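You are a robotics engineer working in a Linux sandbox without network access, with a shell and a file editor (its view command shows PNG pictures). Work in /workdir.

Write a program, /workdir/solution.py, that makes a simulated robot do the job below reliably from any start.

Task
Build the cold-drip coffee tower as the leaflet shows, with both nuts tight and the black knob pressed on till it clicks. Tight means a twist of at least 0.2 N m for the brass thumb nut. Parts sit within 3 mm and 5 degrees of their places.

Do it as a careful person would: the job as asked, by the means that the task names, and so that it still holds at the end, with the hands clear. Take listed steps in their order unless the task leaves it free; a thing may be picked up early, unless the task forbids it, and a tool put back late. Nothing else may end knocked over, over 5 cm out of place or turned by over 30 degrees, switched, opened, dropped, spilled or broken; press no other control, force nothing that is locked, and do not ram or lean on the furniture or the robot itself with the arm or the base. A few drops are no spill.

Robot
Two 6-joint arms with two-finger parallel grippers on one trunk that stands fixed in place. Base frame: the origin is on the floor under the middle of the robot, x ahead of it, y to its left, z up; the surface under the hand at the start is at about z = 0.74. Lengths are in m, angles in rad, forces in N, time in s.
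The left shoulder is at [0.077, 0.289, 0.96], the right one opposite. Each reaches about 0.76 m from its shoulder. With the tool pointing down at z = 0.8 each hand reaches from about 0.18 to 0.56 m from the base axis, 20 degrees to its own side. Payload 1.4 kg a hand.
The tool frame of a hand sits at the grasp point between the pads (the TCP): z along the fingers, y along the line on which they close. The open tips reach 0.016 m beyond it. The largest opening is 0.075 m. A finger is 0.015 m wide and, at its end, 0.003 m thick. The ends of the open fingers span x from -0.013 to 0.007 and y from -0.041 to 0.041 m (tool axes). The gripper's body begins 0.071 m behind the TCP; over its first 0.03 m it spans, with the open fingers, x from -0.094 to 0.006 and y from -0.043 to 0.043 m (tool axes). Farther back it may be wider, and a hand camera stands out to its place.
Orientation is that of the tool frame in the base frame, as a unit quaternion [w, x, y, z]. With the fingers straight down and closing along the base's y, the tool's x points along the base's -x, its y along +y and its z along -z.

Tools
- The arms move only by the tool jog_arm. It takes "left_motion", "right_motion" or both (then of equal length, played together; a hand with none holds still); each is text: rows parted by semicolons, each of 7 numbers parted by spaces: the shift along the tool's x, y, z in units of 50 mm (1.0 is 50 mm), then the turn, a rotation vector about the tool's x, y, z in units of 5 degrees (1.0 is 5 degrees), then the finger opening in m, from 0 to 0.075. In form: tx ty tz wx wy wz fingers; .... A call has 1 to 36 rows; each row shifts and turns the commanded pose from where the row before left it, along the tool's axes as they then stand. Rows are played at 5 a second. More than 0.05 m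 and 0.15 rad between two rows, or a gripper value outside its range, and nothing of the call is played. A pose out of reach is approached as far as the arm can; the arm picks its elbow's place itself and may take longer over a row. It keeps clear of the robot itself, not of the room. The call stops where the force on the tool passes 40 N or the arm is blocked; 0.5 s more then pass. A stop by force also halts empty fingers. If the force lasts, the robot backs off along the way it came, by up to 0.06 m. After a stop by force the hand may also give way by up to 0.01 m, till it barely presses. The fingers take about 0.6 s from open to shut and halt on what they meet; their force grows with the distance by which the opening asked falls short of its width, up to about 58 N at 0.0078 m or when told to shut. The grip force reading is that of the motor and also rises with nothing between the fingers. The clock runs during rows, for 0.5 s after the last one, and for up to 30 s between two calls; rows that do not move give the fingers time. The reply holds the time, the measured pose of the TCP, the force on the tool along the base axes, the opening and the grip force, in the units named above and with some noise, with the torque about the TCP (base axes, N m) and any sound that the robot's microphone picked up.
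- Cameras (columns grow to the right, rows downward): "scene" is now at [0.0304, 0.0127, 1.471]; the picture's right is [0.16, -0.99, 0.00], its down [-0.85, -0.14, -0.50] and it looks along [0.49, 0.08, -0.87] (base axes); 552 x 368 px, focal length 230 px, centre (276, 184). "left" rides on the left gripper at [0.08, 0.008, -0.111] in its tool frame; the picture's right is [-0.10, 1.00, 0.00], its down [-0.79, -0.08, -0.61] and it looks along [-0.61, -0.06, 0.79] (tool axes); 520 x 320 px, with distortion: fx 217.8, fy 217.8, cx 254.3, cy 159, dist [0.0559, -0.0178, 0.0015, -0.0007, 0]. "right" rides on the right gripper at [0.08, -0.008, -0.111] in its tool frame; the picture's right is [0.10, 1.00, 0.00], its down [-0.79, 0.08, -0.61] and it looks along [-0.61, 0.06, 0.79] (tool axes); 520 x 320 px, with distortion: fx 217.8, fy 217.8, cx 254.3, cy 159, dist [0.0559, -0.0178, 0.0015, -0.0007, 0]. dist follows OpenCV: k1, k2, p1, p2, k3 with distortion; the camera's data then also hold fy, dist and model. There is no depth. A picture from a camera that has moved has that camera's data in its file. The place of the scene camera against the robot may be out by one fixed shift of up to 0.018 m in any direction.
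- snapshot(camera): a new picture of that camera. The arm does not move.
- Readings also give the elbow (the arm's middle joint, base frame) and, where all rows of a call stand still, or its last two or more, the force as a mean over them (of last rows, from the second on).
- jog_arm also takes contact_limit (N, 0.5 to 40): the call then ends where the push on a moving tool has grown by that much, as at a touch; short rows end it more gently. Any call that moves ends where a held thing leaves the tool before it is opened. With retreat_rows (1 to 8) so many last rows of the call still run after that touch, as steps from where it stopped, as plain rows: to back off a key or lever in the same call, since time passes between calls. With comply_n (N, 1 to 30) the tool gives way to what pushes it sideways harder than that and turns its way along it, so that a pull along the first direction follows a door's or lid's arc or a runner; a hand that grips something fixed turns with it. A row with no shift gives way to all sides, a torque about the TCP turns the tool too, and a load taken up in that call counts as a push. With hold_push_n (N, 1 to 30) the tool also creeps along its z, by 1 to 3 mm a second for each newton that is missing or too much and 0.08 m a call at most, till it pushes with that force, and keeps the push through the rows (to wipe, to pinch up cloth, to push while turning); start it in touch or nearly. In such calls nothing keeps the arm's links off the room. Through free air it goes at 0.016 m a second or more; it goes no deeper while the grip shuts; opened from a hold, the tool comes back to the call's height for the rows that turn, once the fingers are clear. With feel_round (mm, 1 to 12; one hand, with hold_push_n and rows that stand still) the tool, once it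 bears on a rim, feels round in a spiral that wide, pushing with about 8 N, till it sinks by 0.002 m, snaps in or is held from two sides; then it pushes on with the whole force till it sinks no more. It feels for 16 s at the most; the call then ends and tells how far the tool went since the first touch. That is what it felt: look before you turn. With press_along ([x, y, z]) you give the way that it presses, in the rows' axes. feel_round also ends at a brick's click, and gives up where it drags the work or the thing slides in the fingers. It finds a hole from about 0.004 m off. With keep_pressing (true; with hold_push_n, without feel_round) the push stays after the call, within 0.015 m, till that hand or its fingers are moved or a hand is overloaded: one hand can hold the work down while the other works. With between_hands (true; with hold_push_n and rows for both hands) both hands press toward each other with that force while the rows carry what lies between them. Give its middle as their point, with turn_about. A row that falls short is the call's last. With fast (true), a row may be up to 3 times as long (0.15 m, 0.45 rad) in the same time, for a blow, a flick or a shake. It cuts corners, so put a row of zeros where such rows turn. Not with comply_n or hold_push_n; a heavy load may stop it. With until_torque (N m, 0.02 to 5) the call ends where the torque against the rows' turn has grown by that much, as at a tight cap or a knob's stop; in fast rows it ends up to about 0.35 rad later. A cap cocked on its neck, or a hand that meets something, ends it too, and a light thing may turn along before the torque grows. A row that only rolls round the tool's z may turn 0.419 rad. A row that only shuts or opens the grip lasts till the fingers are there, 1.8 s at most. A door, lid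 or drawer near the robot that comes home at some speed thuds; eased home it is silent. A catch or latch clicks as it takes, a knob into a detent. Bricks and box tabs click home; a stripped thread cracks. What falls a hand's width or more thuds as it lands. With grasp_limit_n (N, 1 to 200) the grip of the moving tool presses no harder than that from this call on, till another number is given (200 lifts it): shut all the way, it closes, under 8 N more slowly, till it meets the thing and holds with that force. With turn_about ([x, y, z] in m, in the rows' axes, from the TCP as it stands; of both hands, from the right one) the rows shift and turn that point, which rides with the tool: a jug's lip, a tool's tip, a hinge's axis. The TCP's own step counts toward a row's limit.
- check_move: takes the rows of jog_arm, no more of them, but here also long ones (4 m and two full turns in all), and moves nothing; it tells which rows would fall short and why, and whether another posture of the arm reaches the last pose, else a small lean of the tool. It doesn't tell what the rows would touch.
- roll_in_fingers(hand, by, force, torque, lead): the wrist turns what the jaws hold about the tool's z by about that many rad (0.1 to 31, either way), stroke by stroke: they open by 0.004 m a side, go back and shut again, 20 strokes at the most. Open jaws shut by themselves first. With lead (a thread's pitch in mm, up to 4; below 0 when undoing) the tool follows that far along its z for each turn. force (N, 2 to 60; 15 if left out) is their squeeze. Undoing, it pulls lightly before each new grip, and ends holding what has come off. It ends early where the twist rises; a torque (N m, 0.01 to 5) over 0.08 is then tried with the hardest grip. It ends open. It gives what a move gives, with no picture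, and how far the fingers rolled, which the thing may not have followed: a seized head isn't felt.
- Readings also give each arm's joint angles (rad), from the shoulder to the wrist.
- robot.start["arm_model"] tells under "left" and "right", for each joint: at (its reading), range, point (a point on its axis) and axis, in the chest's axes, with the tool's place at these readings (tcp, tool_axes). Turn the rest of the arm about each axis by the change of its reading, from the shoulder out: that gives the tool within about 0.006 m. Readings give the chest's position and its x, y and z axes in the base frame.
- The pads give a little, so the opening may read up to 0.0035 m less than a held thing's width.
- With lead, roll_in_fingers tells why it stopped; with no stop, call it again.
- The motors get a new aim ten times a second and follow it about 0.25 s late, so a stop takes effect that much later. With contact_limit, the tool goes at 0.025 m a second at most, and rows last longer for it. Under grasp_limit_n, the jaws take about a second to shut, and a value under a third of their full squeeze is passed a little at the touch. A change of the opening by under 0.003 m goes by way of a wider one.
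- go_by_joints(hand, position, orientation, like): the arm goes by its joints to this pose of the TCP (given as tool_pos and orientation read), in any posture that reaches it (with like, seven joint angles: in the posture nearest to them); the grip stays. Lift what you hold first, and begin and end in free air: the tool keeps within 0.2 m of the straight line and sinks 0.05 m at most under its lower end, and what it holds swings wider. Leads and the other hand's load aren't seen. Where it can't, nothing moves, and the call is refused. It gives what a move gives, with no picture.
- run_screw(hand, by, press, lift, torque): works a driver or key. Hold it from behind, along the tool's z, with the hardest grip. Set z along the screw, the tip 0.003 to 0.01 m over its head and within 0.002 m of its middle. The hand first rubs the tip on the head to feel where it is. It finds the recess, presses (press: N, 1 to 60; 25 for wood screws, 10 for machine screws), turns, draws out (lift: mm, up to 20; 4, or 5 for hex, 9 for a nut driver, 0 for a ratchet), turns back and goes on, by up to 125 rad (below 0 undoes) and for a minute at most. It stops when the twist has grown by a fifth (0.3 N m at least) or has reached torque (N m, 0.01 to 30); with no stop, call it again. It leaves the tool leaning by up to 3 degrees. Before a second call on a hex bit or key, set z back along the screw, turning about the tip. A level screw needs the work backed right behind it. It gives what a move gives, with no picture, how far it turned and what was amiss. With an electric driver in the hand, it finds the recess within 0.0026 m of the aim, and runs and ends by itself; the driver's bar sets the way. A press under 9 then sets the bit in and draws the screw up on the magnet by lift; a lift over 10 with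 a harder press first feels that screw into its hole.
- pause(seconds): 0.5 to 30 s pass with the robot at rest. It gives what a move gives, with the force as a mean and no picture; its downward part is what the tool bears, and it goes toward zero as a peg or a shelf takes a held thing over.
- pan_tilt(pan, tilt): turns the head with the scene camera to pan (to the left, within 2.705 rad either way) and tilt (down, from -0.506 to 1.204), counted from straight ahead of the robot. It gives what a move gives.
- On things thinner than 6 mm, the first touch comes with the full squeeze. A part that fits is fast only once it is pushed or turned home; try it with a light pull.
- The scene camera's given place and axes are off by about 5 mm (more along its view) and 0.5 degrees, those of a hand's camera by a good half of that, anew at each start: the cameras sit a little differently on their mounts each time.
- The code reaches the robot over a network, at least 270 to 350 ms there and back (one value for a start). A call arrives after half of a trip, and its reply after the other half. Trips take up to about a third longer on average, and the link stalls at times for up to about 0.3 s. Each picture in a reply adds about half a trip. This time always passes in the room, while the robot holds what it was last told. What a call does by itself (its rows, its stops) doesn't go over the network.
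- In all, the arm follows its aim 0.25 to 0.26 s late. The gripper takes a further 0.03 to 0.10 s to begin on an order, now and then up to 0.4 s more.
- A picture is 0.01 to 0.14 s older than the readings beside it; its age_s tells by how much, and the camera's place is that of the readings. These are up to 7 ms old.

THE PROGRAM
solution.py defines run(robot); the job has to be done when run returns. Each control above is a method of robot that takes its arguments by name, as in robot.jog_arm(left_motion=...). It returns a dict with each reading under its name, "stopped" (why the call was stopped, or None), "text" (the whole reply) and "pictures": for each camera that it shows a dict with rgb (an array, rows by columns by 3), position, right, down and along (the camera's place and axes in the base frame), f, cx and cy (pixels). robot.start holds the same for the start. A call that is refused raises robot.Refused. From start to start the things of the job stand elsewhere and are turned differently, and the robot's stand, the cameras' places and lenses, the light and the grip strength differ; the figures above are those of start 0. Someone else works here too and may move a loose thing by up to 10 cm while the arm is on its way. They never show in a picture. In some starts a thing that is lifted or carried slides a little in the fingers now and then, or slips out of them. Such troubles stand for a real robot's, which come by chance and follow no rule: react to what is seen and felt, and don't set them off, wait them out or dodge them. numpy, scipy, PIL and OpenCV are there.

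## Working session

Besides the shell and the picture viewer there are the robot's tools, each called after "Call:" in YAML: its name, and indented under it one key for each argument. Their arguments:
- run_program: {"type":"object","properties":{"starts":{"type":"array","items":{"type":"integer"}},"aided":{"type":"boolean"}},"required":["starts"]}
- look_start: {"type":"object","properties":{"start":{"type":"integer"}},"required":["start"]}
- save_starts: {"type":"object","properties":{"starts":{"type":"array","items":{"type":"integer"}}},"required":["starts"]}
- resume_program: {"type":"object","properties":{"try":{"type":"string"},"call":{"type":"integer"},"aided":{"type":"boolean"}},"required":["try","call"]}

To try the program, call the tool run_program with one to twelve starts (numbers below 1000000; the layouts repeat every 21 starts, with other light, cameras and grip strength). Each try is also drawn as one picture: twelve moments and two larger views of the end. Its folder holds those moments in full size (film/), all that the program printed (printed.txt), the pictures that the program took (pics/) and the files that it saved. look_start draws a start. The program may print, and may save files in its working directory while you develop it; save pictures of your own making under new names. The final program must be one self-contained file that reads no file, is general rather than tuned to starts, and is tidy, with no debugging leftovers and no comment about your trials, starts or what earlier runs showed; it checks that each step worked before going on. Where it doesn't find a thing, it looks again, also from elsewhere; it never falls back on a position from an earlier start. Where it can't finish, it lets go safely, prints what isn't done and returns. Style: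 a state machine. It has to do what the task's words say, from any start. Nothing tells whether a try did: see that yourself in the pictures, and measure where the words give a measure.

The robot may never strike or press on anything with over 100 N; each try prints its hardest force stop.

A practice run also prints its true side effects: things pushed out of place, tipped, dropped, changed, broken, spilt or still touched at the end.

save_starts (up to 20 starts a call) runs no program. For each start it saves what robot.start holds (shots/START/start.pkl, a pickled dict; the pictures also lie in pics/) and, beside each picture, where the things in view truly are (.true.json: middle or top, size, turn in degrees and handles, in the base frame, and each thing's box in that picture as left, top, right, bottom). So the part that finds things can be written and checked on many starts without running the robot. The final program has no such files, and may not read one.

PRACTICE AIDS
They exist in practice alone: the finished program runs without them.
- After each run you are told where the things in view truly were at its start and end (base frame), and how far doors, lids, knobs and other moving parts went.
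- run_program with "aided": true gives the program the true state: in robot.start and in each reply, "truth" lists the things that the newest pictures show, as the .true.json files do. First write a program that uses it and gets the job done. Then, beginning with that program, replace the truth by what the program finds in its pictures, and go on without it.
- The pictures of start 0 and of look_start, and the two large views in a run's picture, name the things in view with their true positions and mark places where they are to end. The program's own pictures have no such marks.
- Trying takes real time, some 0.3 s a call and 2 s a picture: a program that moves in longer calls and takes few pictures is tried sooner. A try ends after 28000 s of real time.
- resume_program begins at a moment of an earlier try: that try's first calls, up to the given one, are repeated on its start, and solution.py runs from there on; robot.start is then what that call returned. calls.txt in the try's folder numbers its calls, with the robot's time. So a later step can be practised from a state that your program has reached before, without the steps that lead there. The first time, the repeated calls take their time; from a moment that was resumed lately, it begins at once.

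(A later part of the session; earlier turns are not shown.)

```bash
cd /workdir; cat src/g_room.py src/h_arm.py
```

```text
# ---------------------------------------------------------------- clearance and routes

WIDE = 0.03
JOINT_MARGIN = 0.05


class Cloud:
    """Balls (x, y, z, radius) that stand for a shape, gathered in clusters."""

    def __init__(self, balls):
        clusters = [balls]
        while len(clusters[0]) > 40:
            clusters = [half for cluster in clusters for half in
                        np.array_split(cluster[cluster[:, np.ptp(cluster[:, :3], axis=0).argmax()].argsort()], 2)]
        self.balls = np.array([np.resize(cluster, clusters[0].shape) for cluster in clusters])
        self.centres = (self.balls[..., :3].min(1) + self.balls[..., :3].max(1)) / 2
        self.radii = (norm(self.balls[..., :3] - self.centres[:, None]) + self.balls[..., 3]).max(1)


def balls_of(pieces, pose, step):
    out = []
    for piece in pieces:
        if piece.solid:
            if not hasattr(piece, "balls"):
                X, radius = (piece.beads(), piece.radius) if isinstance(piece, Limb) else (piece.skin(step), 0)
                piece.balls = np.c_[X, np.full(len(X), radius)]
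            out.append(np.c_[pose.outward(piece.balls[:, :3]), piece.balls[:, 3]])
    return np.vstack(out)


class Hand:
    """A hand's shape at some opening, perhaps with a part held at some pose."""

    def __init__(self, world, hand, opening, held=None, pose=None):
        arm = world.arms[hand]
        balls = np.vstack([balls_of(finger.pieces, Pose((0, side * opening / 2, 0)), 0.008)
                           for side, finger in zip((1, -1), arm.fingers)] + [balls_of(arm.palm.pieces, Pose(), 0.008)])
        self.tips, self.back = Cloud(balls[balls[:, 2] > -0.012]), Cloud(balls[balls[:, 2] <= -0.012])
        self.load = Cloud(balls_of(held.pieces, pose or held.pose, 0.008)) if held else None


class Room:
    """All that one arm has to keep clear of."""

    def __init__(self, world, hand, without=(), alone=False, extra=()):
        self.world, self.hand = world, hand
        bodies = [body for body in world.present() if body.parent != hand and body not in without]
        self.obstacles = [(piece, pose, 0.0) for _, piece, pose in world.pieces(bodies)]
        if not alone:
            self.obstacles += [(piece, pose, 0.008) for _, piece, pose in [*world.robot_pieces(OTHER[hand]), *extra]]

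    @staticmethod
    def lessen(gap, tools, cloud, centres, distance):
        i, c = np.nonzero(distance(centres) - cloud.radii < gap[:, None])
        if len(i):
            np.minimum.at(gap, i, (distance(tools[i].outward(cloud.balls[c, :, :3])) - cloud.balls[c, :, 3]).min(1))

    def cloud_gap(self, tools, cloud, obstacles, floor=True):
        gap, centres = np.full(len(tools.p), WIDE), tools.outward(cloud.centres)
        reach = cloud.radii.max() + WIDE
        low, high = centres.min((0, 1)) - reach, centres.max((0, 1)) + reach
        for piece, pose, pad in obstacles:
            centre = pose.p + pose.R @ piece.centre
            if norm(centre - np.clip(centre, low, high)) < piece.bound:
                self.lessen(gap, tools, cloud, centres, lambda X: piece.distance(pose.inward(X)) - pad)
        if floor:
            self.lessen(gap, tools, cloud, centres, lambda X: X[..., 2] - TABLE_Z)
        if self.world.table:
            self.lessen(gap, tools, cloud, centres, lambda X: self.world.table.wall_gap(X) - 0.003)
        return gap

    def limb_gap(self, q):
        points = self.world.foot(self.hand).outward(chain(self.hand, q + self.world.joint_error(self.hand, q))[1])
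        shares = np.linspace(0, 1, 6)[:, None]
        beads = np.hstack([a[:, None] + shares * (b - a)[:, None] for a, b, _ in arm_limbs(points)])
        radii = np.repeat([radius for _, _, radius in arm_limbs(points)], len(shares))
        gap = self.world.table.wall_gap(beads) if self.world.table else np.ones(beads.shape[:2])
        for piece, pose, pad in self.obstacles:
            if (pose.p + pose.R @ piece.centre)[2] + piece.bound > TABLE_Z + 0.12:
                gap = np.minimum(gap, piece.distance(pose.inward(beads)) - pad)
        return (gap - radii).min(1)

    def gap(self, tools, hand, landing=False):
        """The least clearance at each of the tool's poses; below zero where the arm cannot take it.

        When landing, the fingertips and the load may touch what lies under them.
        """
        out = np.full(len(tools.p), -1.0)
        q = self.world.readings_for(self.hand, tools)
        able = joint_room(q) > JOINT_MARGIN
        if not able.any():
            return out
        tools, q = tools[able], q[able]
        beside = self.obstacles
        if landing:
            lowest = tools.outward(hand.tips.balls[..., :3].reshape(-1, 3))[..., 2].min()
            beside = [(piece, pose, pad) for piece, pose, pad in beside if pad or top_of(piece, pose) > lowest + MM]
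        trunk = [(piece, Pose(), 0.008) for piece in TRUNK]
        gaps = [self.limb_gap(q), self.cloud_gap(tools, hand.back, self.obstacles + trunk),
                self.cloud_gap(tools, hand.tips, beside + trunk, not landing),
                self.cloud_gap(forward(self.hand, q), hand.back, trunk, False)]
        if hand.load and not landing:
            gaps.append(self.cloud_gap(tools, hand.load, self.obstacles + trunk))
        out[able] = np.min(gaps, 0)
        return out

    def waypoints(self, start, goal):
        """Poses that a route may pass: some in line with either end, and some anywhere between and around."""
        rng, out = self.world.rng, []
        for end in (start, goal):
            back = np.arctan2(end.R[0, 1], -end.R[1, 1])
            ways = [turn(2, back + swing) @ [np.cos(rise), 0, np.sin(rise)]
                    for rise in (0, 0.5, 1.0) for swing in (-0.5, 0, 0.5)] + [UP]
            out.append(end.shifted(np.array([length * along for along in ways for length in (0.035, 0.08, 0.14)])))
        poses = blend(start, goal, rng.uniform(size=500))
        p = poses.p + rng.normal(size=(500, 3)) * [0.09, 0.09, 0.07]
        p[:, 2] = np.maximum(p[:, 2], TABLE_Z + 0.12 + 0.06 * rng.uniform(size=500))
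        yaw = np.arctan2(*(p - shoulder(self.hand))[:, 1::-1].T) + rng.normal(size=500) * 0.6
        own = np.arctan2(-poses.R[:, 0, 1], poses.R[:, 1, 1])
        swing = np.where(np.arange(500) % 2, wrap(yaw - own), rng.normal(size=500) * 0.2)
        return join(out + [Pose(p, turn(2, swing) @ poses.R)])

    def route(self, start, goal, hand):
        """Poses from start to goal with straight, clear ways between them, or None."""
        ends = stack([start, goal])
        end_gap = self.gap(ends, hand)
        if end_gap[1] < 0:
            return None
        for margin, slope in ((0.02, 0.1), (0.012, 0.04), (0.006, 0.01)):
            def spare(poses):
                need = [min(0.75 * gap, gap - MM) + slope * way(poses, end) for gap, end in zip(end_gap, (start, goal))]
                return self.gap(poses, hand) - np.minimum(np.maximum(np.minimum(*need), -0.9), margin)

            def clear(a, b):
                return spare(blend(a, b, np.linspace(0, 1, int(way(a, b) / 0.008) + 2))).min() >= 0

            if clear(start, goal):
                return [start, goal]
            nodes = self.waypoints(start, goal)
            nodes = join([ends, nodes[spare(nodes) >= 0][:170]])
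            length = way(nodes[:, None], nodes[None, :])
            cost, tested = length + 0.8 * length ** 2 + 0.03, {}
            cost[0, 1] = cost[1, 0] = np.inf
            while len(tested) < 160:
                total, before = dijkstra(cost, indices=0, return_predecessors=True)
                if np.isinf(total[1]):
                    break
                path = [1]
                while path[0]:
                    path.insert(0, before[path[0]])
                for i, j in sorted(zip(path, path[1:]), key=lambda edge: min(edge) > 1):
                    if (i, j) not in tested:
                        tested[i, j] = clear(nodes[i], nodes[j])
                    if not tested[i, j]:
                        cost[i] += 0.01 * (i > 1)
                        cost[j] += 0.01 * (j > 1)
                        cost[i, j] = cost[j, i] = np.inf
                        break
                else:
                    return shortened([nodes[i] for i in path], clear)
        return None


def shortened(path, clear):
    for i in range(len(path) - 2, 0, -1):
        if clear(path[i - 1], path[i + 1]):
            del path[i]
    return path


def top_of(piece, pose):
    if isinstance(piece, Block):
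        return pose.outward(piece.v)[:, 2].max()
    return pose.p[2] + piece.high * pose.R[2, 2] + piece.radius * np.sin(pose.tilt)


# ---------------------------------------------------------------- driving an arm

STIFFNESS = np.array([80.0, 80, 80, 10, 10, 10])
DRAG = np.array([7, 19, 15, 16, 14, 15]) * 1e-3
OPEN = 0.075


class Arm:
    """Takes one arm through true poses of its tool, aiming each joint ahead by what its friction holds back."""

    def __init__(self, robot, world, hand):
        self.robot, self.world, self.hand = robot, world, hand
        self.command, self.adrift = self.q, False
        self.bias = np.array([0, -2, -4.5, 1, -1, 0]) * 1e-3
        self.opening, self.reply = OPEN, robot.start

    @property
    def q(self):
        return self.world.arms[self.hand].q

    @property
    def tool(self):
        return self.world.tool(self.hand)

    @property
    def held(self):
        return next((body for body in self.world.present() if body.parent == self.hand), None)

    def reading(self, name):
        return np.array(self.reply[f"{self.hand}_{name}"])

    def shape(self):
        return Hand(self.world, self.hand, self.world.arms[self.hand].opening, self.held)

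    def play(self, aims, openings=None, **options):
        """Sends joint aims as rows, and returns the text of the replies."""
        aims, text = list(aims), ""
        openings = list(np.broadcast_to(self.opening if openings is None else openings, len(aims)))
        rows = []
        for aim_, opening in zip(aims, openings):
            before, after = forward(self.hand, self.command), forward(self.hand, aim_)
            count = int(max(norm(after.p - before.p) / 0.048, norm(rotvec(before.R.T @ after.R)) / 0.145)) + 1
            for pose in blend(before, after, np.arange(1, count + 1) / count):
                step = before.inverse() @ pose
                rows.append(" ".join(f"{x:.6f}" for x in (*step.p / 0.05, *rotvec(step.R) / (5 * DEG), opening)))
                before = pose
            self.command = aim_
        self.opening = openings[-1]
        for first in range(0, len(rows), 36):
            self.reply = self.robot.jog_arm(**{self.hand + "_motion": ";".join(rows[first:first + 36])}, **options)
            self.world.read(self.reply)
            text += self.reply["text"]
            if self.reply["stopped"]:
                self.command, self.adrift = self.q, True
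                raise Trouble(f"the {self.hand} arm stopped: {self.reply['stopped']}")
        return text

    def aims(self, path):
        """Aims that draw the joints along a path of readings, and the way each joint went last."""
        at, sense, out = self.q, np.zeros(6), []
        aim_ = np.clip(self.command, at + self.bias - DRAG, at + self.bias + DRAG)
        for q in path:
            moves = (abs(q - at) > 0.0015) | ((q - at) * sense > 0)
            sense, at = np.where(moves, np.sign(q - at), sense), np.where(moves, q, at)
            aim_ = np.where(moves, q + self.bias + sense * DRAG, aim_)
            out.append(aim_)
        return out, sense

    def follow(self, poses, free=True, rest=0):
        """Goes through the poses, one a row. In free air the joints' lag at the end refines their bias."""
        path = self.world.readings_for(self.hand, poses)
        if joint_room(path).min() < -0.1:
            raise Trouble(f"the {self.hand} arm cannot reach that far")
        start = self.q
        aims, sense = self.aims(path)
        text = self.play(aims + aims[-1:] * rest)
        if free:
            turning = np.where(sense > 0, np.minimum(start, path.min(0)), np.maximum(start, path.max(0)))
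            went = abs(path[-1] - turning) * abs(sense)
            self.bias = self.bias + np.clip(path[-1] - self.q, -0.012, 0.012) * np.minimum(0.25 + 20 * went, 0.6) * (went > 0)
        return text

    def glide(self, *poses, pace=0.006, **options):
        """Goes along straight ways through the poses, at pace metres a row."""
        corners = [self.tool, *poses]
        return self.follow(join([blend(a, b, np.linspace(0, 1, int(way(a, b) / pace) + 2)[1:])
                                 for a, b in zip(corners, corners[1:])]), **options)

    def travel(self, goal, short_of=0.0):
        """Goes to the pose by a clear route, slowing down at corners and where it is narrow.

        It halts where the clearance falls below short_of for the rest of the route.
        """
        if self.adrift:
            self.anchor()
        room, hand = Room(self.world, self.hand), self.shape()
        corners = room.route(self.tool, goal, hand)
        if corners is None:
            raise Trouble(f"no clear route for the {self.hand} arm")
        rows = []
        for a, b in zip(corners, corners[1:]):
            shares = np.linspace(0, 1, int(way(a, b) / 0.005) + 2)
            gap = room.gap(blend(a, b, shares), hand)
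            gap = np.min([np.roll(np.pad(gap, 3, "edge"), shift)[3:-3] for shift in range(-3, 4)], 0)
            pace = np.minimum(np.clip(1.1 * gap, 0.007, 0.03), 0.008 + 0.6 * way(a, b) * np.minimum(shares, 1 - shares))
            time = np.r_[0, np.cumsum(np.diff(shares) * way(a, b) / pace[1:])]
            rows.append(blend(a, b, np.interp(np.linspace(0, time[-1], int(time[-1]) + 2)[1:], time, shares)))
        rows = join(rows)
        if short_of:
            rows = rows[:1 + max(np.nonzero(room.gap(rows, hand) >= short_of)[0], default=0)]
        self.follow(rows)

    def anchor(self):
        """Makes the commanded pose known again after a stop."""
        pose = forward(self.hand, self.q + self.bias)
        self.command, self.adrift = self.q + self.bias, False
        self.reply = self.robot.go_by_joints(hand=self.hand, position=pose.p.tolist(),
                                             orientation=np.roll(Rotation.from_matrix(pose.R).as_quat(), 1).tolist())
        self.world.read(self.reply)

    def fingers(self, opening, force=None):
        """Sets the opening with the joints at ease, and returns the opening reached."""
        options = {} if force is None else {"grasp_limit_n": force}
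        self.play([self.command] * 2, opening, **options)
        return self.world.arms[self.hand].opening

    def load(self, point, force, torque=(0, 0, 0)):
        """The joints' offsets that exert a force at a point and a torque."""
        return jacobian(self.hand, self.q, point).T @ np.r_[force, torque] / STIFFNESS
```

```bash
cd /workdir; cat src/i_plan.py src/j_build.py
```

```text
# ---------------------------------------------------------------- what goes where, and how it is held

class Grip:
    """How a kind of part is held, in mm: its width there, and the height of the fingertips or of the pads' middle."""

    def __init__(self, width, tips=None, pads=None, pitches=range(-10, 46, 5), force=20, lift=25, inside=False):
        self.width, self.tips, self.pads, self.force = width * MM, tips, pads, force
        self.pitches, self.lift, self.inside = np.array(pitches) * DEG, lift * MM, inside
        self.opening = 0.004 if inside else min(self.width + 0.016, OPEN)
        self.release = self.width if inside else self.width + 0.003

    def tool(self, pitch):
        """The tool's pose in the part's frame."""
        R = aim(0, pitch)
        if self.pads:
            return Pose(MM * (self.pads * UP - R @ [0, 0, 5]), R)
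        across = 1.75 + 3.5 * np.sin(pitch)
        sunk = max((7.5 - across) * np.sin(pitch), (-4 - across) * np.sin(pitch))
        return Pose(MM * ((self.tips + sunk) * UP - R @ [across, 0, 16]), R)


GRIPS = {
    "cork": Grip(59.6, tips=3), "carafe": Grip(58, pads=44, pitches=range(0, 61, 5)), "funnel": Grip(57.6, tips=7),
    "pillar": Grip(17.6, pads=77, pitches=range(20, 81, 5), force=30, lift=55),
    "shelf": Grip(30, tips=1.5, inside=True), "collar": Grip(49.6, tips=9),
    "amber": Grip(52, pads=52, pitches=range(0, 61, 5)), "filter": Grip(12, tips=33), "dish": Grip(51.6, tips=6.3),
    "nut": Grip(26, tips=3), "flask": Grip(58, pads=63, pitches=range(0, 66, 5)),
    "needle": Grip(11.2, pads=61, pitches=range(25, 81, 5), lift=40), "lid": Grip(58, tips=6.2),
    "knob": Grip(23.3, tips=12, force=40),
}


class Job:
    """One part's place in the base's frame, in mm. It first meets the tower when it is entry above that place."""

    def __init__(self, name, kind, x, z, entry, host=None):
        self.name, self.kind, self.host = name, kind, host
        self.place, self.entry, self.grip = np.array([x, 0, z]) * MM, entry * MM, GRIPS[kind]
        self.body = None


def leaflet_jobs():
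    def on_rods(name, kind, z):
        return [Job(f"{name} {n}", kind, x, z, ROD_TOP - z) for n, x in ((1, -ROD_X), (2, ROD_X))]

    return [Job("cork mat", "cork", 0, 18, 5), Job("carafe", "carafe", 0, 27.5, 0),
            Job("funnel lid", "funnel", 0, 79, 6, "carafe"), *on_rods("lower pillar", "pillar", 18),
            Job("lower shelf", "shelf", 0, 108, 126), Job("lower collar", "collar", 0, 110, 8, "lower shelf"),
            Job("amber cylinder", "amber", 0, 108.5, 17.5, "lower collar"),
            Job("filter disc", "filter", 0, 128.5, 45.5, "amber cylinder"),
            Job("drip dish", "dish", 0, 168.7, 5.3, "amber cylinder"), *on_rods("upper pillar", "pillar", 118),
            Job("upper shelf", "shelf", 0, 208, 26), *on_rods("nut", "nut", 218),
            Job("upper collar", "collar", 0, 210, 8, "upper shelf"),
            Job("water flask", "flask", 0, 208.5, 17.5, "upper collar"),
            Job("needle", "needle", 0, 228.5, 82.5, "water flask"), Job("wooden lid", "lid", 0, 280.8, 27.7, "needle"),
            Job("knob", "knob", 0, 294.5, 14, "needle")]


YAWS = np.arange(-180, 180, 6) * DEG
HOVER = 0.016


def height_of(body):
    return max(top_of(piece, Pose()) for piece in body.pieces if piece.solid)


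def clearing_height(body, hold):
    """How far the tool rises from its hold until the fingertips are well above the part."""
    return height_of(body) - hold.outward(np.array(FINGER_SECTIONS[0]) * MM)[:, 2].min() + 0.012


class Plan:
    """A hand, its hold on a part, and the tool's headings where it takes the part and where it leaves it."""

    def __init__(self, cost, hand, body, hold, take_yaw, leave_yaw):
        self.cost, self.hand, self.body, self.hold = cost, hand, body, hold
        self.take_yaw, self.leave_yaw = take_yaw, leave_yaw

    def tool(self, point, yaw):
        return Pose(point, turn(2, yaw)) @ self.hold


def column_costs(room, tools, stages):
    """For each tool pose, the cost of going straight up from it; stages are (hand's shape, heights, landing)."""
    gap, play = np.full(len(tools.p), WIDE), np.ones(len(tools.p))
    for _, heights, _ in stages:
        for height in (min(heights), max(heights)):
            play = np.minimum(play, joint_room(room.world.readings_for(room.hand, tools.shifted(height * UP))))
    gap[play <= JOINT_MARGIN] = -1
    for hand, heights, landing in stages:
        for height in heights:
            live = gap > 0
            if live.any():
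                gap[live] = np.minimum(gap[live], room.gap(tools[live].shifted(height * UP), hand, landing))
    q = room.world.readings_for(room.hand, tools)
    cost = (0.009 / (np.maximum(gap, 0) + 0.002)) ** 2 + 0.025 / np.maximum(play, 0.01) + 0.1 * (q[:, 4] - np.pi / 2) ** 2
    return np.where(gap > 0, cost + 0.05 * q[:, 5] ** 2, np.inf)


def steps_up(height):
    return np.linspace(0, height, int(height / 0.02) + 2)


def take_costs(world, hand, body, grip, hold, yaws):
    tools = Pose(world.pose(body).p, turn(2, yaws)) @ hold
    clear = clearing_height(body, hold)
    empty, full = Hand(world, hand, grip.opening), Hand(world, hand, grip.width, body, hold.inverse())
    return column_costs(Room(world, hand, [body], alone=True), tools,
                        [(empty, steps_up(clear), True), (empty, [clear], False), (full, [grip.lift], False)])


def leave_costs(world, hand, body, grip, hold, yaws, seat, entry):
    tools = Pose(seat, turn(2, yaws)) @ hold
    empty = Hand(world, hand, grip.release)
    top = max(entry + HOVER, clearing_height(body, hold))
    return column_costs(Room(world, hand, [body], alone=True), tools, [(empty, steps_up(top), True)])


def plans(world, body, grip, seat, entry):
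    """Ways to take the body and set it on the seat, the best first."""
    found = []
    for hand in SIDE:
        for pitch in grip.pitches:
            hold = grip.tool(pitch)
            take = take_costs(world, hand, body, grip, hold, YAWS)
            if np.isinf(take.min()):
                continue
            yaws = YAWS if body.round else YAWS + wrap(seat.yaw - world.pose(body).yaw, np.pi)
            leave = leave_costs(world, hand, body, grip, hold, yaws, seat.p, entry)
            if body.round:
                i, j = take.argmin(), leave.argmin()
            else:
                i, flip = np.unravel_index((take[:, None] + np.c_[leave, np.roll(leave, len(YAWS) // 2)]).argmin(),
                                           (len(YAWS), 2))
                j = i - flip * (len(YAWS) // 2)
            cost = take[i] + leave[j] + 0.8 * (pitch - 0.2) ** 2
            if np.isfinite(cost):
                found.append(Plan(cost, hand, body, hold, YAWS[i], yaws[j]))
                found[-1].note = (round(pitch / DEG), round(take[i], 1), round(leave[j], 1))
    return sorted(found, key=lambda plan: plan.cost)


def watching_pose(world, hand, points, worker_ways):
    """A pose from which this hand's camera sees the points from the side, clear of the other hand's work."""
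    worker = OTHER[hand]
    target, lens = points.mean(0), world.mount(hand)
    distance, pitch, yaw = (a.ravel() for a in np.meshgrid((0.25, 0.3, 0.36, 0.44), np.arange(10, 71, 15) * DEG, YAWS[::2]))
    sight = aim(yaw, pitch + 30 * DEG)[..., 2]
    tools = Pose(target - distance[:, None] * sight - aim(yaw, pitch) @ lens.p, aim(yaw, pitch))
    own = unit((target - (worker_ways[0] @ world.mount(worker)).p)[:2])
    merit = (0.1 + (sight[:, 0] * own[1] - sight[:, 1] * own[0]) ** 2) / distance ** 1.5
    now, ahead = world.posture(), []
    for tool in worker_ways:
        world.set_posture({worker: (world.readings_for(worker, tool), world.arms[worker].opening)})
        ahead.append(world.robot_pieces(worker))
    world.set_posture(now)
    room = Room(world, hand, extra=sum(ahead, []))
    merit *= room.gap(tools, Hand(world, hand, OPEN)) > 0.022
    covers = ahead[0] + world.pieces([body for body in world.present() if body.parent != worker])
    best = [i for i in np.argsort(-merit)[:25] if merit[i] > 0]
    for i in best:
        eye = (tools[i] @ lens).p
        merit[i] *= 0.05 + 1 - hidden(points + 0.035 * unit(eye - points), eye, covers).mean()
    return tools[max(best, key=lambda i: merit[i])] if best else None


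# ---------------------------------------------------------------- the state machine

def tool_at(x, y, z, yaw, pitch):
    return Pose((x, y, z), aim(yaw * DEG, pitch * DEG))


PARKED = {"left": tool_at(0.28, 0.3, 1.09, -5, 20), "right": tool_at(0.3, -0.42, 1.07, 5, 20)}
SURVEY = [{"left": tool_at(0.36, 0.31, 1.1, -15, 25), "right": tool_at(0.36, -0.26, 1.1, 25, 25)},
          {"left": tool_at(0.24, 0.26, 1.0, -10, 0), "right": tool_at(0.24, -0.1, 1.0, 15, 0)},
          {"left": tool_at(0.32, 0.27, 1.02, -50, 15), "right": tool_at(0.32, -0.12, 1.02, 50, 15)}]
IN_HAND = np.array([0.0012, 0.0003, 0.0012, 0.012, 0.04, 0.012])


def note(*words):
    pass


def fit_of(sightings):
    weights = [min(len(s.X), 60) for s in sightings]
    return np.dot(weights, [s.fit for s in sightings]) / (sum(weights) + 3)


class Builder:
    """Each state is a method that returns the next state."""

    def __init__(self, robot):
        self.robot, self.world = robot, World(robot.start)
        self.arms = {hand: Arm(robot, self.world, hand) for hand in SIDE}
        self.jobs, self.job, self.plan = leaflet_jobs(), None, None
        self.views, self.seen = [], {}
        world = self.world
        for kind in PROBES:
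            for _ in range(max(1, sum(job.kind == kind for job in self.jobs))):
                world.add(kind)
        self.base, rack = world.of_kind("base")[0], world.of_kind("rack")[0]
        for x, y in PEGS:
            world.put(world.add("pillar"), rack, Pose(np.array([x, y, RACK_TOP]) * MM), spread(4e-4, 1e-4, 4e-3, 1e-3))
        world.put(world.add("needle"), rack, Pose(np.array([*SOCKET, SOCKET_TOP]) * MM), spread(4e-4, 1e-4, 8e-3, 1e-3))

    @property
    def arm(self):
        return self.arms[self.plan.hand]

    @property
    def helper(self):
        return self.arms[OTHER[self.plan.hand]]

    @property
    def body(self):
        return self.plan.body

    # -- seeing

    def picture(self, camera):
        return self.world.view(camera, self.robot.snapshot(camera=camera)["pictures"][camera])

    def study(self, view):
        for body, sighting in self.world.see(view).items():
            self.seen.setdefault(body, []).append(sighting)

    def look(self, *cameras):
        self.views, self.seen = [self.picture(camera) for camera in cameras], {}
        for view in self.views:
            self.study(view)

    def fit(self, body):
        return fit_of(self.seen.get(body, []))

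    def seek(self, views):
        finder = Finder(self.world, views)
        self.world.table = finder.table()
        allowed = self.world.table.inside(grid_points(0)) > -0.01
        for body in self.world.bodies:
            if not body.known:
                finder.find(body, allowed)

    # -- places

    def seat(self):
        """Where the present job's part belongs: in line with the part that takes it, or at its place on the base."""
        seat = self.world.pose(self.base) @ Pose(self.job.place)
        for job in self.jobs:
            if job.name == self.job.host:
                host = self.world.pose(job.body)
                seat.p[:2] = host.outward(UP[None] * height_of(job.body))[0, :2]
        return seat

    def carrying(self, height, aside=(0, 0)):
        """The tool's pose that holds the part upright at this height above its seat."""
        seat, held = self.seat(), self.body.pose
        R = turn(2, self.plan.leave_yaw) @ self.plan.hold.R
        R = rot(np.cross(R @ held.R[:, 2], seat.R[:, 2])) @ R
        if not self.body.round:
            R = turn(2, wrap(seat.yaw - Pose(R=R @ held.R).yaw, np.pi)) @ R
        return Pose(seat.p + height * seat.R[:, 2] + [*aside, 0] - R @ held.p, R)

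    def offset(self):
        """The part's place against its seat."""
        return self.world.pose(self.body).p - self.seat().p

    def park(self, arm):
        if way(arm.tool, PARKED[arm.hand]) > 0.03:
            arm.travel(PARKED[arm.hand])

    # -- states

    def survey(self):
        views = []
        for poses in SURVEY:
            for hand, arm in self.arms.items():
                arm.travel(poses[hand])
            if not views:
                views.append(self.picture("scene"))
                self.seek(views)
                self.study(views[0])
            for hand in SIDE:
                views.append(self.picture(hand))
                self.study(views[-1])
        for body in self.world.present():
            if body.parent is None and self.fit(body) < 0.5:
                body.known = False
        self.seek(views)
        return self.choose

    def choose(self):
        self.job = next((job for job in self.jobs if job.body is None), None)
        if self.job is None:
            return None
        seat = self.seat()
        options = [plan for body in self.world.present() if body.kind == self.job.kind and not body.built
                   for plan in plans(self.world, body, self.job.grip, seat, self.job.entry)]
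        if not options:
            raise Trouble("no way to take the part to its place")
        self.plan = min(options, key=lambda plan: plan.cost)
        note("PLAN", self.job.name, self.plan.hand, self.plan.note, self.plan.take_yaw / DEG, self.plan.leave_yaw / DEG)
        self.park(self.helper)
        return self.approach

    def taking(self, height=0.0):
        return self.plan.tool(self.world.pose(self.body).p + height * UP, self.plan.take_yaw)

    def approach(self):
        arm, clear = self.arm, clearing_height(self.body, self.plan.hold)
        arm.opening = self.job.grip.opening
        if self.world.arms[arm.hand].opening < arm.opening - 0.004 or self.job.grip.inside:
            arm.fingers(arm.opening)
        self.world.arms[arm.hand].set_opening(arm.opening)
        arm.travel(self.taking(clear + 0.008))
        self.look(arm.hand)
        note("approach", self.fit(self.body), (arm.tool.p - self.taking(clear + 0.008).p) / MM)
        if self.fit(self.body) < 0.35:
            raise Trouble("the part is not where it was")
        return self.grasp

    def grasp(self):
        arm, grip, body = self.arm, self.job.grip, self.body
        clear = clearing_height(body, self.plan.hold)
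        arm.glide(self.taking(clear - 0.004), self.taking(0.001))
        for _ in range(3):
            miss = self.taking().p - arm.tool.p
            note("grasp miss", miss / MM)
            if norm(miss[:2]) < 0.0012 and abs(miss[2]) < 0.001:
                break
            arm.glide(self.taking())
        before = arm.tool
        width = arm.fingers(grip.width + 0.02 if grip.inside else 0, grip.force)
        note("width", width / MM, arm.reading("grasp_force"), (arm.tool.p - before.p) / MM)
        if abs(width - grip.width) > 0.005:
            raise Trouble("the fingers did not close on the part")
        held = arm.tool.inverse() @ self.world.pose(body)
        held.p[1] = 0
        self.world.put(body, arm.hand, held, IN_HAND)
        arm.glide(arm.tool.shifted(grip.lift * UP))
        return self.carry

    def carry(self):
        arm, job = self.arm, self.job
        arm.travel(self.carrying(job.entry + HOVER), short_of=0.012)
        hover, seat = self.carrying(job.entry + HOVER), self.seat()
        mouth = seat.p + UP * (job.entry + np.linspace(-0.02, 0.03, 11))[:, None]
        pose = watching_pose(self.world, self.helper.hand, mouth, [self.carrying(job.entry), hover, self.carrying(0)])
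        if pose is not None:
            if self.helper.opening < OPEN:
                self.helper.fingers(OPEN)
            self.helper.travel(pose)
        self.look(arm.hand, self.helper.hand)
        note("carry", self.fit(self.body), self.offset() / MM, self.body.pose.p / MM, self.world.pose(self.body).tilt / DEG)
        if way(arm.tool, hover) > 0.008:
            arm.travel(self.carrying(job.entry + HOVER))
        return self.align

    def align(self):
        arm, job = self.arm, self.job
        arm.glide(self.carrying(job.entry + 0.004), pace=0.004)
        self.look(arm.hand, self.helper.hand)
        for _ in range(4):
            note("align", self.fit(self.body), self.offset() / MM, self.world.pose(self.body).tilt / DEG,
                 self.world.doubt(self.body, self.base, self.world.pose(self.body).p) / MM)
            if norm(self.offset()[:2]) < 0.0008:
                break
            arm.glide(self.carrying(job.entry + 0.003))
        return self.lower

    def lower(self):
        arm, job = self.arm, self.job
        depth = max(job.entry - 0.008, -0.002)
        arm.glide(self.carrying(depth), pace=0.002, free=False)
        note("lower", self.offset() / MM, "wanted", depth / MM, arm.reading("wrist_force"))
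        if self.offset()[2] > max(depth, 0) + 0.004:
            self.look(arm.hand, self.helper.hand)
            note("blocked", self.offset() / MM)
            raise Trouble("the part did not go in")
        if depth > 0:
            arm.glide(self.carrying(min(depth, 0.008)), pace=0.008, free=False)
            arm.glide(self.carrying(-0.002), pace=0.003, free=False)
            note("lower2", self.offset() / MM, arm.reading("wrist_force"))
        return self.release

    def release(self):
        arm, grip, body = self.arm, self.job.grip, self.body
        pose = self.world.pose(self.base).inverse() @ self.world.pose(body)
        room = Room(self.world, arm.hand, [body])
        openings = [0.012] if grip.inside else np.minimum(grip.width + np.arange(3, 14, 2) * MM, OPEN)
        opening = max(openings, key=lambda opening: min(
            room.gap(stack([arm.tool]), Hand(self.world, arm.hand, opening), True)[0], abs(opening - grip.width) / 2))
        arm.fingers(opening)
        self.world.put(body, self.base, Pose([*pose.p[:2], self.job.place[2]], turn(2, pose.yaw)),
                       spread(0.001, 0.0015, 0.02, 1e-3 if body.round else 0.01))
        arm.glide(arm.tool.shifted(clearing_height(body, self.plan.hold) * UP), pace=0.004)
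        return self.check

    def check(self):
        self.look(self.arm.hand, self.helper.hand)
        note("CHECK", self.job.name, self.fit(self.body), (self.body.pose.p - self.job.place) / MM,
             self.body.pose.tilt / DEG, self.world.doubt(self.body, self.base, self.world.pose(self.body).p) / MM)
        self.job.body, self.body.built = self.body, True
        return self.choose
```

```bash
cd /workdir; cat src/f_find.py; cat dev/harness.py dev/x.py dev/build.py dev/show.py dev/t3.py dev/t5.py
```

```text
# ---------------------------------------------------------------- finding parts on the table

def ring(radius, height, count=10):
    return [(radius * np.cos(a), radius * np.sin(a), height) for a in np.arange(count) * 2 * np.pi / count]


def lattice(xs, ys, height):
    return [(x, y, height) for x in xs for y in ys]


# Mean and spread of brightness, red against green and blue against green, all relative to the table's green.
COLOURS = {
    "green": ((0, 0, 0), (0.35, 0.04, 0.035)), "paper": ((0.55, 0.15, 0.04), (0.25, 0.04, 0.04)),
    "walnut": ((-0.31, 0.31, -0.02), (0.2, 0.07, 0.05)), "cherry": ((-0.24, 0.43, -0.11), (0.28, 0.08, 0.08)),
    "birch": ((0.16, 0.29, -0.19), (0.3, 0.06, 0.06)), "cork": ((0.02, 0.37, -0.29), (0.2, 0.04, 0.05)),
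    "brass": ((0.08, 0.33, -0.48), (0.3, 0.06, 0.19)), "black": ((-0.6, 0.14, 0.09), (0.22, 0.05, 0.04)),
    "amber": ((-0.16, 0.48, -0.29), (0.2, 0.11, 0.11)), "blue": ((0.05, -0.11, 0.31), (0.25, 0.08, 0.09)),
    "glass": ((0.18, -0.01, 0.05), (0.2, 0.04, 0.025)), "white": ((0.58, 0.13, 0.06), (0.16, 0.03, 0.025)),
    "steel": ((0.32, 0.1, 0.09), (0.18, 0.03, 0.025)), "ceramic": ((0.4, 0.16, 0.01), (0.2, 0.03, 0.025)),
}
# Where each part shows which colour, in the order in which the parts are sought.
PROBES = {
    "leaflet": [("paper", [(x, 0.577 * z, z) for x in range(-200, 201, 25) for z in (12, 60, 130)]),
                ("green", lattice((-250, -240, -230, -220, 220, 230, 240, 250), (-5, 10), 0))],
    "base": [("walnut", lattice((-72, -48, 48, 72), (-38, -20, 20, 38), 18) + ring(18, 18, 4)), ("brass", ring(33, 22))],
    "rack": [("birch", lattice((-35, 0, 40, 68), (-36, 0, 36), 8)),
             ("cherry", [(x, y, z) for x, y in PEGS for z in (45, 70, 92)])],
    "shelf": [("walnut", lattice((-70, -48, -26, 26, 48, 70), (-22, 22), 9) + lattice((-44, -30, 30, 44), (0,), 9))],
    "flask": [("blue", ring(20, 30) + ring(20, 62))],
    "amber": [("amber", ring(17, 28) + ring(17, 54))],
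    "cork": [("cork", ring(24, 9) + ring(11, 9, 5))],
    "lid": [("cherry", ring(24, 11) + ring(14, 11, 5))],
    "funnel": [("white", ring(23, 13))],
    "dish": [("steel", ring(20, 12))],
    "filter": [("ceramic", ring(16, 5))],
    "collar": [("black", ring(20, 14))],
    "nut": [("brass", ring(9, 11))],
    "knob": [("black", ring(6, 11, 5) + ring(6, 21, 5))],
    "carafe": [("glass", ring(20, 14) + ring(20, 44))],
}
GRID = 0.003
GRID_X, GRID_Y = np.arange(0.12, 0.84, GRID), np.arange(-0.36, 0.63, GRID)


def grid_points(height):
    return np.stack(np.broadcast_arrays(GRID_X[:, None], GRID_Y, TABLE_Z + height), -1)


class Tones:
    """A view's colours against the table's green, where no known thing covers the table."""

    def __init__(self, view):
        self.view, self.spots, self.likeness = view, {}, {}
        columns, rows = np.meshgrid(np.arange(1, view.width, 3.0), np.arange(1, view.height, 3.0))
        lens = np.array([[view.focal, 0, view.centre[0]], [0, view.focal, view.centre[1]], [0, 0, 1]])
        rays = cv2.undistortPoints(np.stack([columns, rows], -1).reshape(-1, 1, 2), lens, view.dist)[:, 0]
        rays = np.c_[rays, np.ones(len(rays))] @ view.pose.R.T
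        self.ground = view.pose.p + rays * ((TABLE_Z - view.pose.p[2]) / np.minimum(rays[:, 2:], -0.2))
        self.coarse = columns.shape
        self.mask()
        light = np.log(view.rgb.astype(np.float32) + 12)
        tones = light @ np.float32([[1 / 3, 1, 0], [1 / 3, -1, -1], [1 / 3, 0, 1]])
        middle = (abs(self.ground[:, :2] - [0.42, 0.15]) < [0.2, 0.3]).all(1)
        sample = tones[1::3, 1::3].reshape(-1, 3)[middle & (self.free[1::3, 1::3].ravel() > 0)]
        self.usable = len(sample) > 300
        if self.usable:
            greenness = -sample[:, 1] - 0.5 * sample[:, 2]
            self.tones = tones - np.median(sample[greenness > np.percentile(greenness, 55)], axis=0)

    def mask(self):
        covered = self.view.hidden(self.ground).reshape(self.coarse).astype(np.uint8)
        covered = cv2.resize(cv2.dilate(covered, np.ones((2, 2))), None, fx=3, fy=3, interpolation=cv2.INTER_NEAREST)
        self.free = np.ones((self.view.height, self.view.width), np.float32)
        self.free[:len(covered), :covered.shape[1]] -= covered[:self.view.height, :self.view.width]

    def on_grid(self, colour, height):
        """How like the colour the grid's points at this height look, and which of them are in plain sight."""
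        if colour not in self.likeness:
            mean, sigma = np.float32(COLOURS[colour])
            self.likeness[colour] = np.exp(-0.5 * (((self.tones - mean) / sigma) ** 2).sum(2))
        if height not in self.spots:
            X = grid_points(height * MM)
            self.spots[height] = np.where(self.view.shows(X)[..., None], self.view.project(X), -9).astype(np.float32)
        return np.stack([cv2.remap(layer, self.spots[height], None, cv2.INTER_LINEAR)
                         for layer in (self.likeness[colour] * self.free, self.free)], -1)


class Table:
    """The green table's rectangle; a wall rises from its left edge."""

    def __init__(self, green):
        green = cv2.morphologyEx(green.astype(np.uint8), cv2.MORPH_OPEN, np.ones((3, 3)))
        _, labels, stats, _ = cv2.connectedComponentsWithStats(cv2.dilate(green, np.ones((11, 11))))
        cells = grid_points(0)[(labels == 1 + stats[1:, 4].argmax()) & (green > 0), :2]
        centre, size, angle = cv2.minAreaRect(cells.astype(np.float32))
        quarter = round(angle / 90)
        self.pose, self.half = standing(*centre, (angle - 90 * quarter) * DEG), np.roll(size, quarter) / 2

    def inside(self, X):
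        return (self.half - abs(self.pose.inward(X)[..., :2])).min(-1)

    def wall_gap(self, X):
        return self.half[1] - self.pose.inward(X)[..., 1]


class Finder:
    """Seeks parts that stand on the table in some views: by colour over a grid, then by their outlines."""

    def __init__(self, world, views):
        self.world, self.views = world, views
        for view in views:
            world.restage(view)
        self.tones = [tones for tones in map(Tones, views) if tones.usable]

    def seen(self, colour, height):
        return sum((tones.on_grid(colour, height) for tones in self.tones),
                   np.zeros((len(GRID_X), len(GRID_Y), 2), np.float32))

    def table(self):
        green = self.seen("green", 0)
        return Table(green[..., 0] > 0.15 + 0.3 * green[..., 1])

    def colour_peaks(self, kind, allowed, count):
        groups = [(self.seen(colour, z), np.array([p for p in points if p[2] == z]) * MM)
                  for colour, points in PROBES[kind] for z in {p[2] for p in points}]
        yaws = {"base": np.arange(0, 180, 10), "shelf": np.arange(0, 180, 10), "rack": np.arange(0, 360, 12),
                "leaflet": np.arange(-120, -59, 4)}.get(kind, np.zeros(1)) * DEG
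        scores = []
        for yaw in yaws:
            total, probes = 0, 0
            for layer, points in groups:
                padded = np.pad(layer, ((90, 90), (90, 90), (0, 0)))
                for i, j in 90 + np.round(points @ turn(2, yaw).T / GRID).astype(int)[:, :2]:
                    total, probes = total + padded[i:i + len(GRID_X), j:j + len(GRID_Y)], probes + 1
            scores.append(total[..., 0] / (total[..., 1] + 0.25 * probes))
        score, best = np.max(scores, 0) * allowed, np.argmax(scores, 0)
        peaks = []
        while len(peaks) < count and score.max() > max([0.15] + [0.5 * peak for peak, _ in peaks]):
            i, j = np.unravel_index(score.argmax(), score.shape)
            peaks.append((score[i, j], standing(GRID_X[i], GRID_Y[j], yaws[best[i, j]])))
            score[max(i - 4, 0):i + 5, max(j - 4, 0):j + 5] = 0
        return peaks

    def sightings(self, family):
        found = []
        for view in self.views:
            others, view.occluders = view.occluders, view.occluders + self.world.pieces(family)
            found += [Sighting(self.world, view, body) for body in family if self.world.in_front(view, body)]
            view.occluders = others
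        return [sighting.place(self.world) for sighting in found if len(sighting.X) >= 8]

    def outline_fit(self, family, pose):
        """Shifts and turns the pose to where the outline fits best; gives the fit and that pose."""
        body = family[0]
        body.parent, body.pose = None, pose
        reach = 0.02 if body.kind == "leaflet" else 0.008
        swing = 0 if body.round else 0.06 if body.kind == "leaflet" else 0.12
        sightings = self.sightings(family)
        if not sightings:
            return 0, pose
        best = np.zeros(3)
        for blur, width in ((2.0, 1), (1.0, 0.35), (1.0, 0.12)):
            tries = best + self.world.rng.uniform(-1, 1, (300 if swing else 120, 3)) * [reach, reach, swing] * width
            twists = (twist_map(np.eye(3), pose.p)[:, [0, 1, 5]] @ tries.T).astype(np.float32)
            score = 0
            for s in sightings:
                every = len(s.X) // 60 + 1
                moved = s.uv[::every] + np.moveaxis(s.motion[::every] @ twists, 2, 0)
                score = score + s.view.edge_support(moved, s.normal[::every], blur).sum(1)
            best = tries[np.argmax(score)]
        body.pose = standing(*(pose.p[:2] + best[:2]), pose.yaw + best[2])
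        for sighting in sightings:
            sighting.place(self.world).measure(1.0)
        weights = np.array([min(len(s.X), 40) * s.share for s in sightings])
        return weights @ [s.fit for s in sightings] / (weights.sum() + 2), body.pose

    def find(self, body, allowed):
        """Puts the body where it is found among the allowed cells of the grid; tells whether it was."""
        family = [body] + [other for other in self.world.bodies if other.parent is body and other.known]
        before, allowed = (body.parent, body.pose), allowed.copy()
        for other in self.world.present():
            if other.parent is None:
                near = norm(grid_points(0) - other.pose.p) < other.pieces[0].bound + 0.03
                X = other.pose.inward(grid_points(0.003)[near])
                allowed[near] &= np.min([piece.distance(X) for piece in other.pieces if piece.solid], 0) > 0.01
        tried = []
        for colour, pose in self.colour_peaks(body.kind, allowed, 5):
            for quarter in range(4 if body.kind == "rack" else 1):
                fit, found = self.outline_fit(family, standing(*pose.p[:2], pose.yaw + quarter * np.pi / 2))
                tried.append((fit * np.sqrt(colour), fit, colour, found))
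        body.parent, body.pose = before
        score, fit, colour, pose = max(tried, key=lambda entry: entry[0], default=(0, 0, 0, None))
        self.log = ["%.2f %.2f %.2f" % t[:3] for t in sorted(tried, key=lambda t: -t[0])[:3]]
        if score < 0.2:
            return False
        self.world.put(body, None, pose, spread(0.01, 2e-4, 1e-3, 1e-3 if body.round else 0.05))
        for view in self.views:
            view.occluders = view.occluders + self.world.pieces(family)
        for tones in self.tones:
            tones.mask()
        return True


import pickle, time, traceback, os, sys
np.set_printoptions(precision=1, suppress=True, linewidth=200)
class Tap:
    def __init__(s, robot):
        s.r, s.start, s.Refused, s.calls, s.time, s.rec = robot, robot.start, robot.Refused, 0, 0, [('start', {}, robot.start)]
    def __getattr__(s, name):
        f = getattr(s.r, name)
        def g(**kw):
            r = f(**kw); s.calls += 1; s.time = r.get('time', s.time)
            s.rec.append((name, kw, {k: v for k, v in r.items() if k != 'pictures'}))
            if 'text' in r and name != 'snapshot':
                odd = [l for l in r['text'].split('\n') if not l.startswith(('left_', 'right_', 'time', 'chest', 'head', 'left joints', 'right joints'))]
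                if odd: note('   REPLY', odd)
            return r
        return g
TAP = None
def note(*words):
    f = lambda w: '%.2f' % w if isinstance(w, (float, np.floating)) else str(w)
    with open('log.txt', 'a') as out: out.write('%d %.0f ' % (TAP.calls, TAP.time) + ' '.join(map(f, words)) + '\n')
_see = World.see
def see(w, v):
    res = _see(w, v)
    dots = {}
    for b, s in res.items(): dots[(b.kind, b.slot)] = (v.project(w.pose(b).outward(s.X)).astype(np.float32), s.fit)
    os.makedirs('see', exist_ok=True)
    pickle.dump((v.camera, cv2.imencode('.png', v.rgb)[1], dots), open('see/%04d_%s.pkl' % (v.number, v.camera), 'wb'))
    return res
World.see = see
_view = World.view
def view(w, camera, picture):
    v = _view(w, camera, picture); v.number = TAP.calls; v.picture = picture; return v
World.view = view
def dump(b, state):
    keep = b.robot, b.views, b.seen; b.robot, b.views, b.seen = None, [], {}
    for a in b.arms.values(): a.robot = None; a.reply = {k: v for k, v in a.reply.items() if k not in ('pictures', 'truth')}
    os.makedirs('state', exist_ok=True)
    import io
    class P(pickle.Pickler):
        def persistent_id(s, o):
            if isinstance(o, type) and o.__name__ in globals() and globals()[o.__name__] is o and o.__module__ == __name__: return ('c', o.__name__)
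            if isinstance(o, list) and o and hasattr(o[0], 'solid'):
                for k, v in SHAPES.items():
                    if v is o: return ('s', k)
            if isinstance(o, Grip): return ('g', next(k for k, v in GRIPS.items() if v is o)) if o in GRIPS.values() else None
    P(open('state/%04d_%s.pkl' % (TAP.calls, state), 'wb')).dump(b)
    b.robot, b.views, b.seen = keep
    for a in b.arms.values(): a.robot = b.robot
def load(path, robot):
    class U(pickle.Unpickler):
        def persistent_load(s, i): return {'c': globals(), 's': SHAPES, 'g': GRIPS}[i[0]][i[1]]
    b = U(open(path, 'rb')).load(); b.robot = robot
    for a in b.arms.values(): a.robot = robot
    for job, new in zip(b.jobs, leaflet_jobs()): job.__dict__.update({**new.__dict__, **{k: v for k, v in job.__dict__.items() if k not in ('place', 'entry', 'grip', 'host')}})
    return b
def begin(robot):
    global TAP
    TAP = Tap(robot)
    if RESUME:
        import glob
        path = sorted(glob.glob('/workdir/runs/%s/state/%04d_%s.pkl' % RESUME))[0]; TAP.calls = RESUME[1]
        b = load(path, TAP); return b, getattr(b, path[:-4].split('/')[-1][5:])
    b = Builder(TAP); return b, b.survey
def run(robot):
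    b, state = begin(robot); t = time.time()
    try:
        state = PREPARE(b) or state
        while state:
            dump(b, state.__name__)
            if UNTIL(b, state.__name__): break
            state = b.step(state) if hasattr(b, 'step') else state()
    except Exception:
        note(traceback.format_exc()); print(traceback.format_exc()[-300:])
    finally:
        note('END real %.0f cpu %.0f' % (time.time() - t, time.process_time())); pickle.dump(TAP.rec[1:], open('rec.pkl', 'wb'))
RESUME = None
UNTIL = lambda b, state: False
PREPARE = lambda b: None
UNTIL=lambda b,s: s=='choose' and b.jobs[12].body is not None
import glob,sys
def source(upto='z'):
    return ''.join(open(f).read() for f in sorted(glob.glob('/workdir/src/[a-z]_*.py')) if f.split('/')[-1][0]<=upto)
def lib(upto='z'):
    open('/workdir/dev/S.py','w').write(source(upto))
if __name__=='__main__':
    lib()
    if len(sys.argv)>1:
        open('/workdir/solution.py','w').write(source()+''.join(open(f).read() for f in sys.argv[1:] if f!='-'))
"""show.py RUN [k] n1 n2 ... : overlays of the pictures taken at those calls"""
import sys,glob,pickle,cv2,numpy as np
d=sorted(glob.glob('/workdir/runs/%s*'%sys.argv[1]))[-1];args=sys.argv[2:];raw='raw' in args;crop=[a[2:] for a in args if a.startswith('c=')];args=[a for a in args if a[0].isdigit()]
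F=sorted(glob.glob(d+'/see/*.pkl'));num=lambda f:int(f.split('/')[-1][:4]);fs=[]
for a in args:
    lo,hi=(a.split('-')*2)[:2] if '-' not in a else a.split('-');fs+=[f for f in F if int(lo)<=num(f)<=int(hi)]
ims=[]
for f in fs:
    cam,png,dots=pickle.load(open(f,'rb'));im=cv2.imdecode(png,1)[:,:,::-1];H,W=im.shape[:2];sg=1 if cam=='scene' else -1
    if crop:
        P=[p for (k,_),(p,fit) in dots.items() if k==crop[0]]
        if not P: continue
        p=max(P,key=len);c=(p.min(0)+p.max(0))/2;h=max(np.ptp(p,axis=0).max()/2*1.25+8,30);size=(400,400);s=200/h
    else: k=1.5 if len(fs)<=4 else 1;size=(int(520*k),int(320*k));s=k;c=np.array([W,H])/2-.5
    M=np.array([[sg*s,0,size[0]/2-sg*s*c[0]],[0,sg*s,size[1]/2-sg*s*c[1]]])
    im=cv2.warpAffine(im,M,size,flags=cv2.INTER_CUBIC);im=(255*(im/255.)**.75).astype(np.uint8)
    if not raw:
        for (k,_),(p,fit) in dots.items():
            for x,y in p@M[:,:2].T+M[:,2]: cv2.circle(im,(int(round(x)),int(round(y))),1 if s>2.5 else 0,(0,0,255) if fit>=.4 else (255,0,255),-1)
    cv2.putText(im,'%d %s'%(num(f),cam),(4,16),0,.55,(0,255,255),2);ims.append(im)
cols=min(len(ims),4 if crop else 2 if len(fs)<=4 else 3)
while len(ims)%cols: ims.append(ims[0]*0)
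cv2.imwrite('/workdir/tmp/a.png',np.vstack([np.hstack(ims[i:i+cols]) for i in range(0,len(ims),cols)]))
from viz import *
import sys
COUNT={'shelf':2,'collar':2,'nut':2}
def survey(s,verbose=False):
    rec=data.survey(s);w=World(rec[0][2])
    for k in PROBES:
        for i in range(COUNT.get(k,1)): w.add(k)
    rack=w.of_kind('rack')[0]
    for x,y in PEGS: w.put(w.add('pillar'),rack,Pose((x*MM,y*MM,RACK_TOP*MM)),spread(4e-4,1e-4,4e-3,1e-3))
    w.put(w.add('needle'),rack,Pose(np.r_[SOCKET,SOCKET_TOP]*MM),spread(4e-4,1e-4,8e-3,1e-3))
    V=[];fits={}
    def seek(views):
        t=time.time();F=Finder(w,views);tb=F.table();ok=tb.inside(grid_points(0))>-0.01
        for b in w.bodies:
            if not b.known:
                r=F.find(b,ok)
                if verbose or not r: print('  ',len(views),b.kind,r,F.log)
        if verbose: print(time.time()-t,tb.pose.p,tb.pose.yaw,tb.half)
        return tb
    def see(v):
        for b,x in w.see(v).items(): fits.setdefault(b,[]).append(x.fit)
    pend=[]
    def each(v):
        V.append(v)
        if len(V)==3:
            seek([v]);see(v);see(V[0]);see(V[1])
        elif len(V)>3: see(v)
    replay(w,rec,each)
    for b in w.bodies:
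        if b.known and b.parent is None and np.median(fits.get(b,[0]))<.35: print('   drop',b.kind,np.round(fits.get(b,[0]),1));b.known=False
    w.table=seek(V)
    T=data.truth(s);E=[]
    for k,x,y,yaw in T:
        d=[w.pose(b).p[:2]-[x,y] for b in w.of_kind(k) if b.known]
        E.append(min(d,key=norm) if d else [1,1])
    E=np.array(E)*1e3;m=np.median(E,0)
    print(s,'shift',m,'worst',T[norm(E-m).argmax()][0],'%.1f'%norm(E-m).max(),'table',w.table.half,'%.2f'%w.table.pose.yaw,'low fits',[(b.kind,round(float(np.median(f)),2)) for b,f in fits.items() if np.median(f)<.5])
    w.restage(V[2]);return w,V
if __name__=='__main__':
    ims=[]
    for s in map(int,sys.argv[1:]):
        w,V=survey(s,len(sys.argv)==2);v=V[2];w.set_posture(v.posture);im=draw(w,v,None,2)
        c=w.table.pose.outward(np.array([[a*w.table.half[0],b*w.table.half[1],0] for a,b in((1,1),(1,-1),(-1,-1),(-1,1))]))
        cv2.polylines(im,[(v.project(c)*2).astype(int)],True,(0,255,255));ims.append(im[60:620,240:880])
        pickle.dump(w,open(f'../tmp/w{s}.pkl','wb'))
    sheet(ims,3,'../tmp/s%s.png'%sys.argv[1])
from viz import *
import sys,t3
def world(s):
    w=pickle.load(open(f'../tmp/w{s}.pkl','rb'));fresh=World(data.survey(s)[0][2])
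    for h in SIDE: w.arms[h].fingers,w.arms[h].palm=fresh.arms[h].fingers,fresh.arms[h].palm
    for b in w.bodies: b.pieces=SHAPES[b.kind]
    return w
if __name__=='__main__':
  for s in map(int,sys.argv[1:]):
    w=world(s);base=w.of_kind('base')[0];out=[];t=time.time()
    for job in leaflet_jobs():
        seat=w.pose(base)@Pose(job.place);C=[b for b in w.of_kind(job.kind) if not b.built]
        P=sorted([p for b in C for p in plans(w,b,job.grip,seat,job.entry)],key=lambda p:p.cost)
        b=P[0].body if P else C[0];w.put(b,base,Pose(job.place),spread(1e-3,1e-3,.01,.01));b.built=True
        out.append(job.kind[:4]+(':%s%d %.1f+%.1f'%(P[0].hand[0],*P[0].note) if P else ':NONE'))
    print(s,'%.0fs'%(time.time()-t),' '.join(out),flush=True)
```

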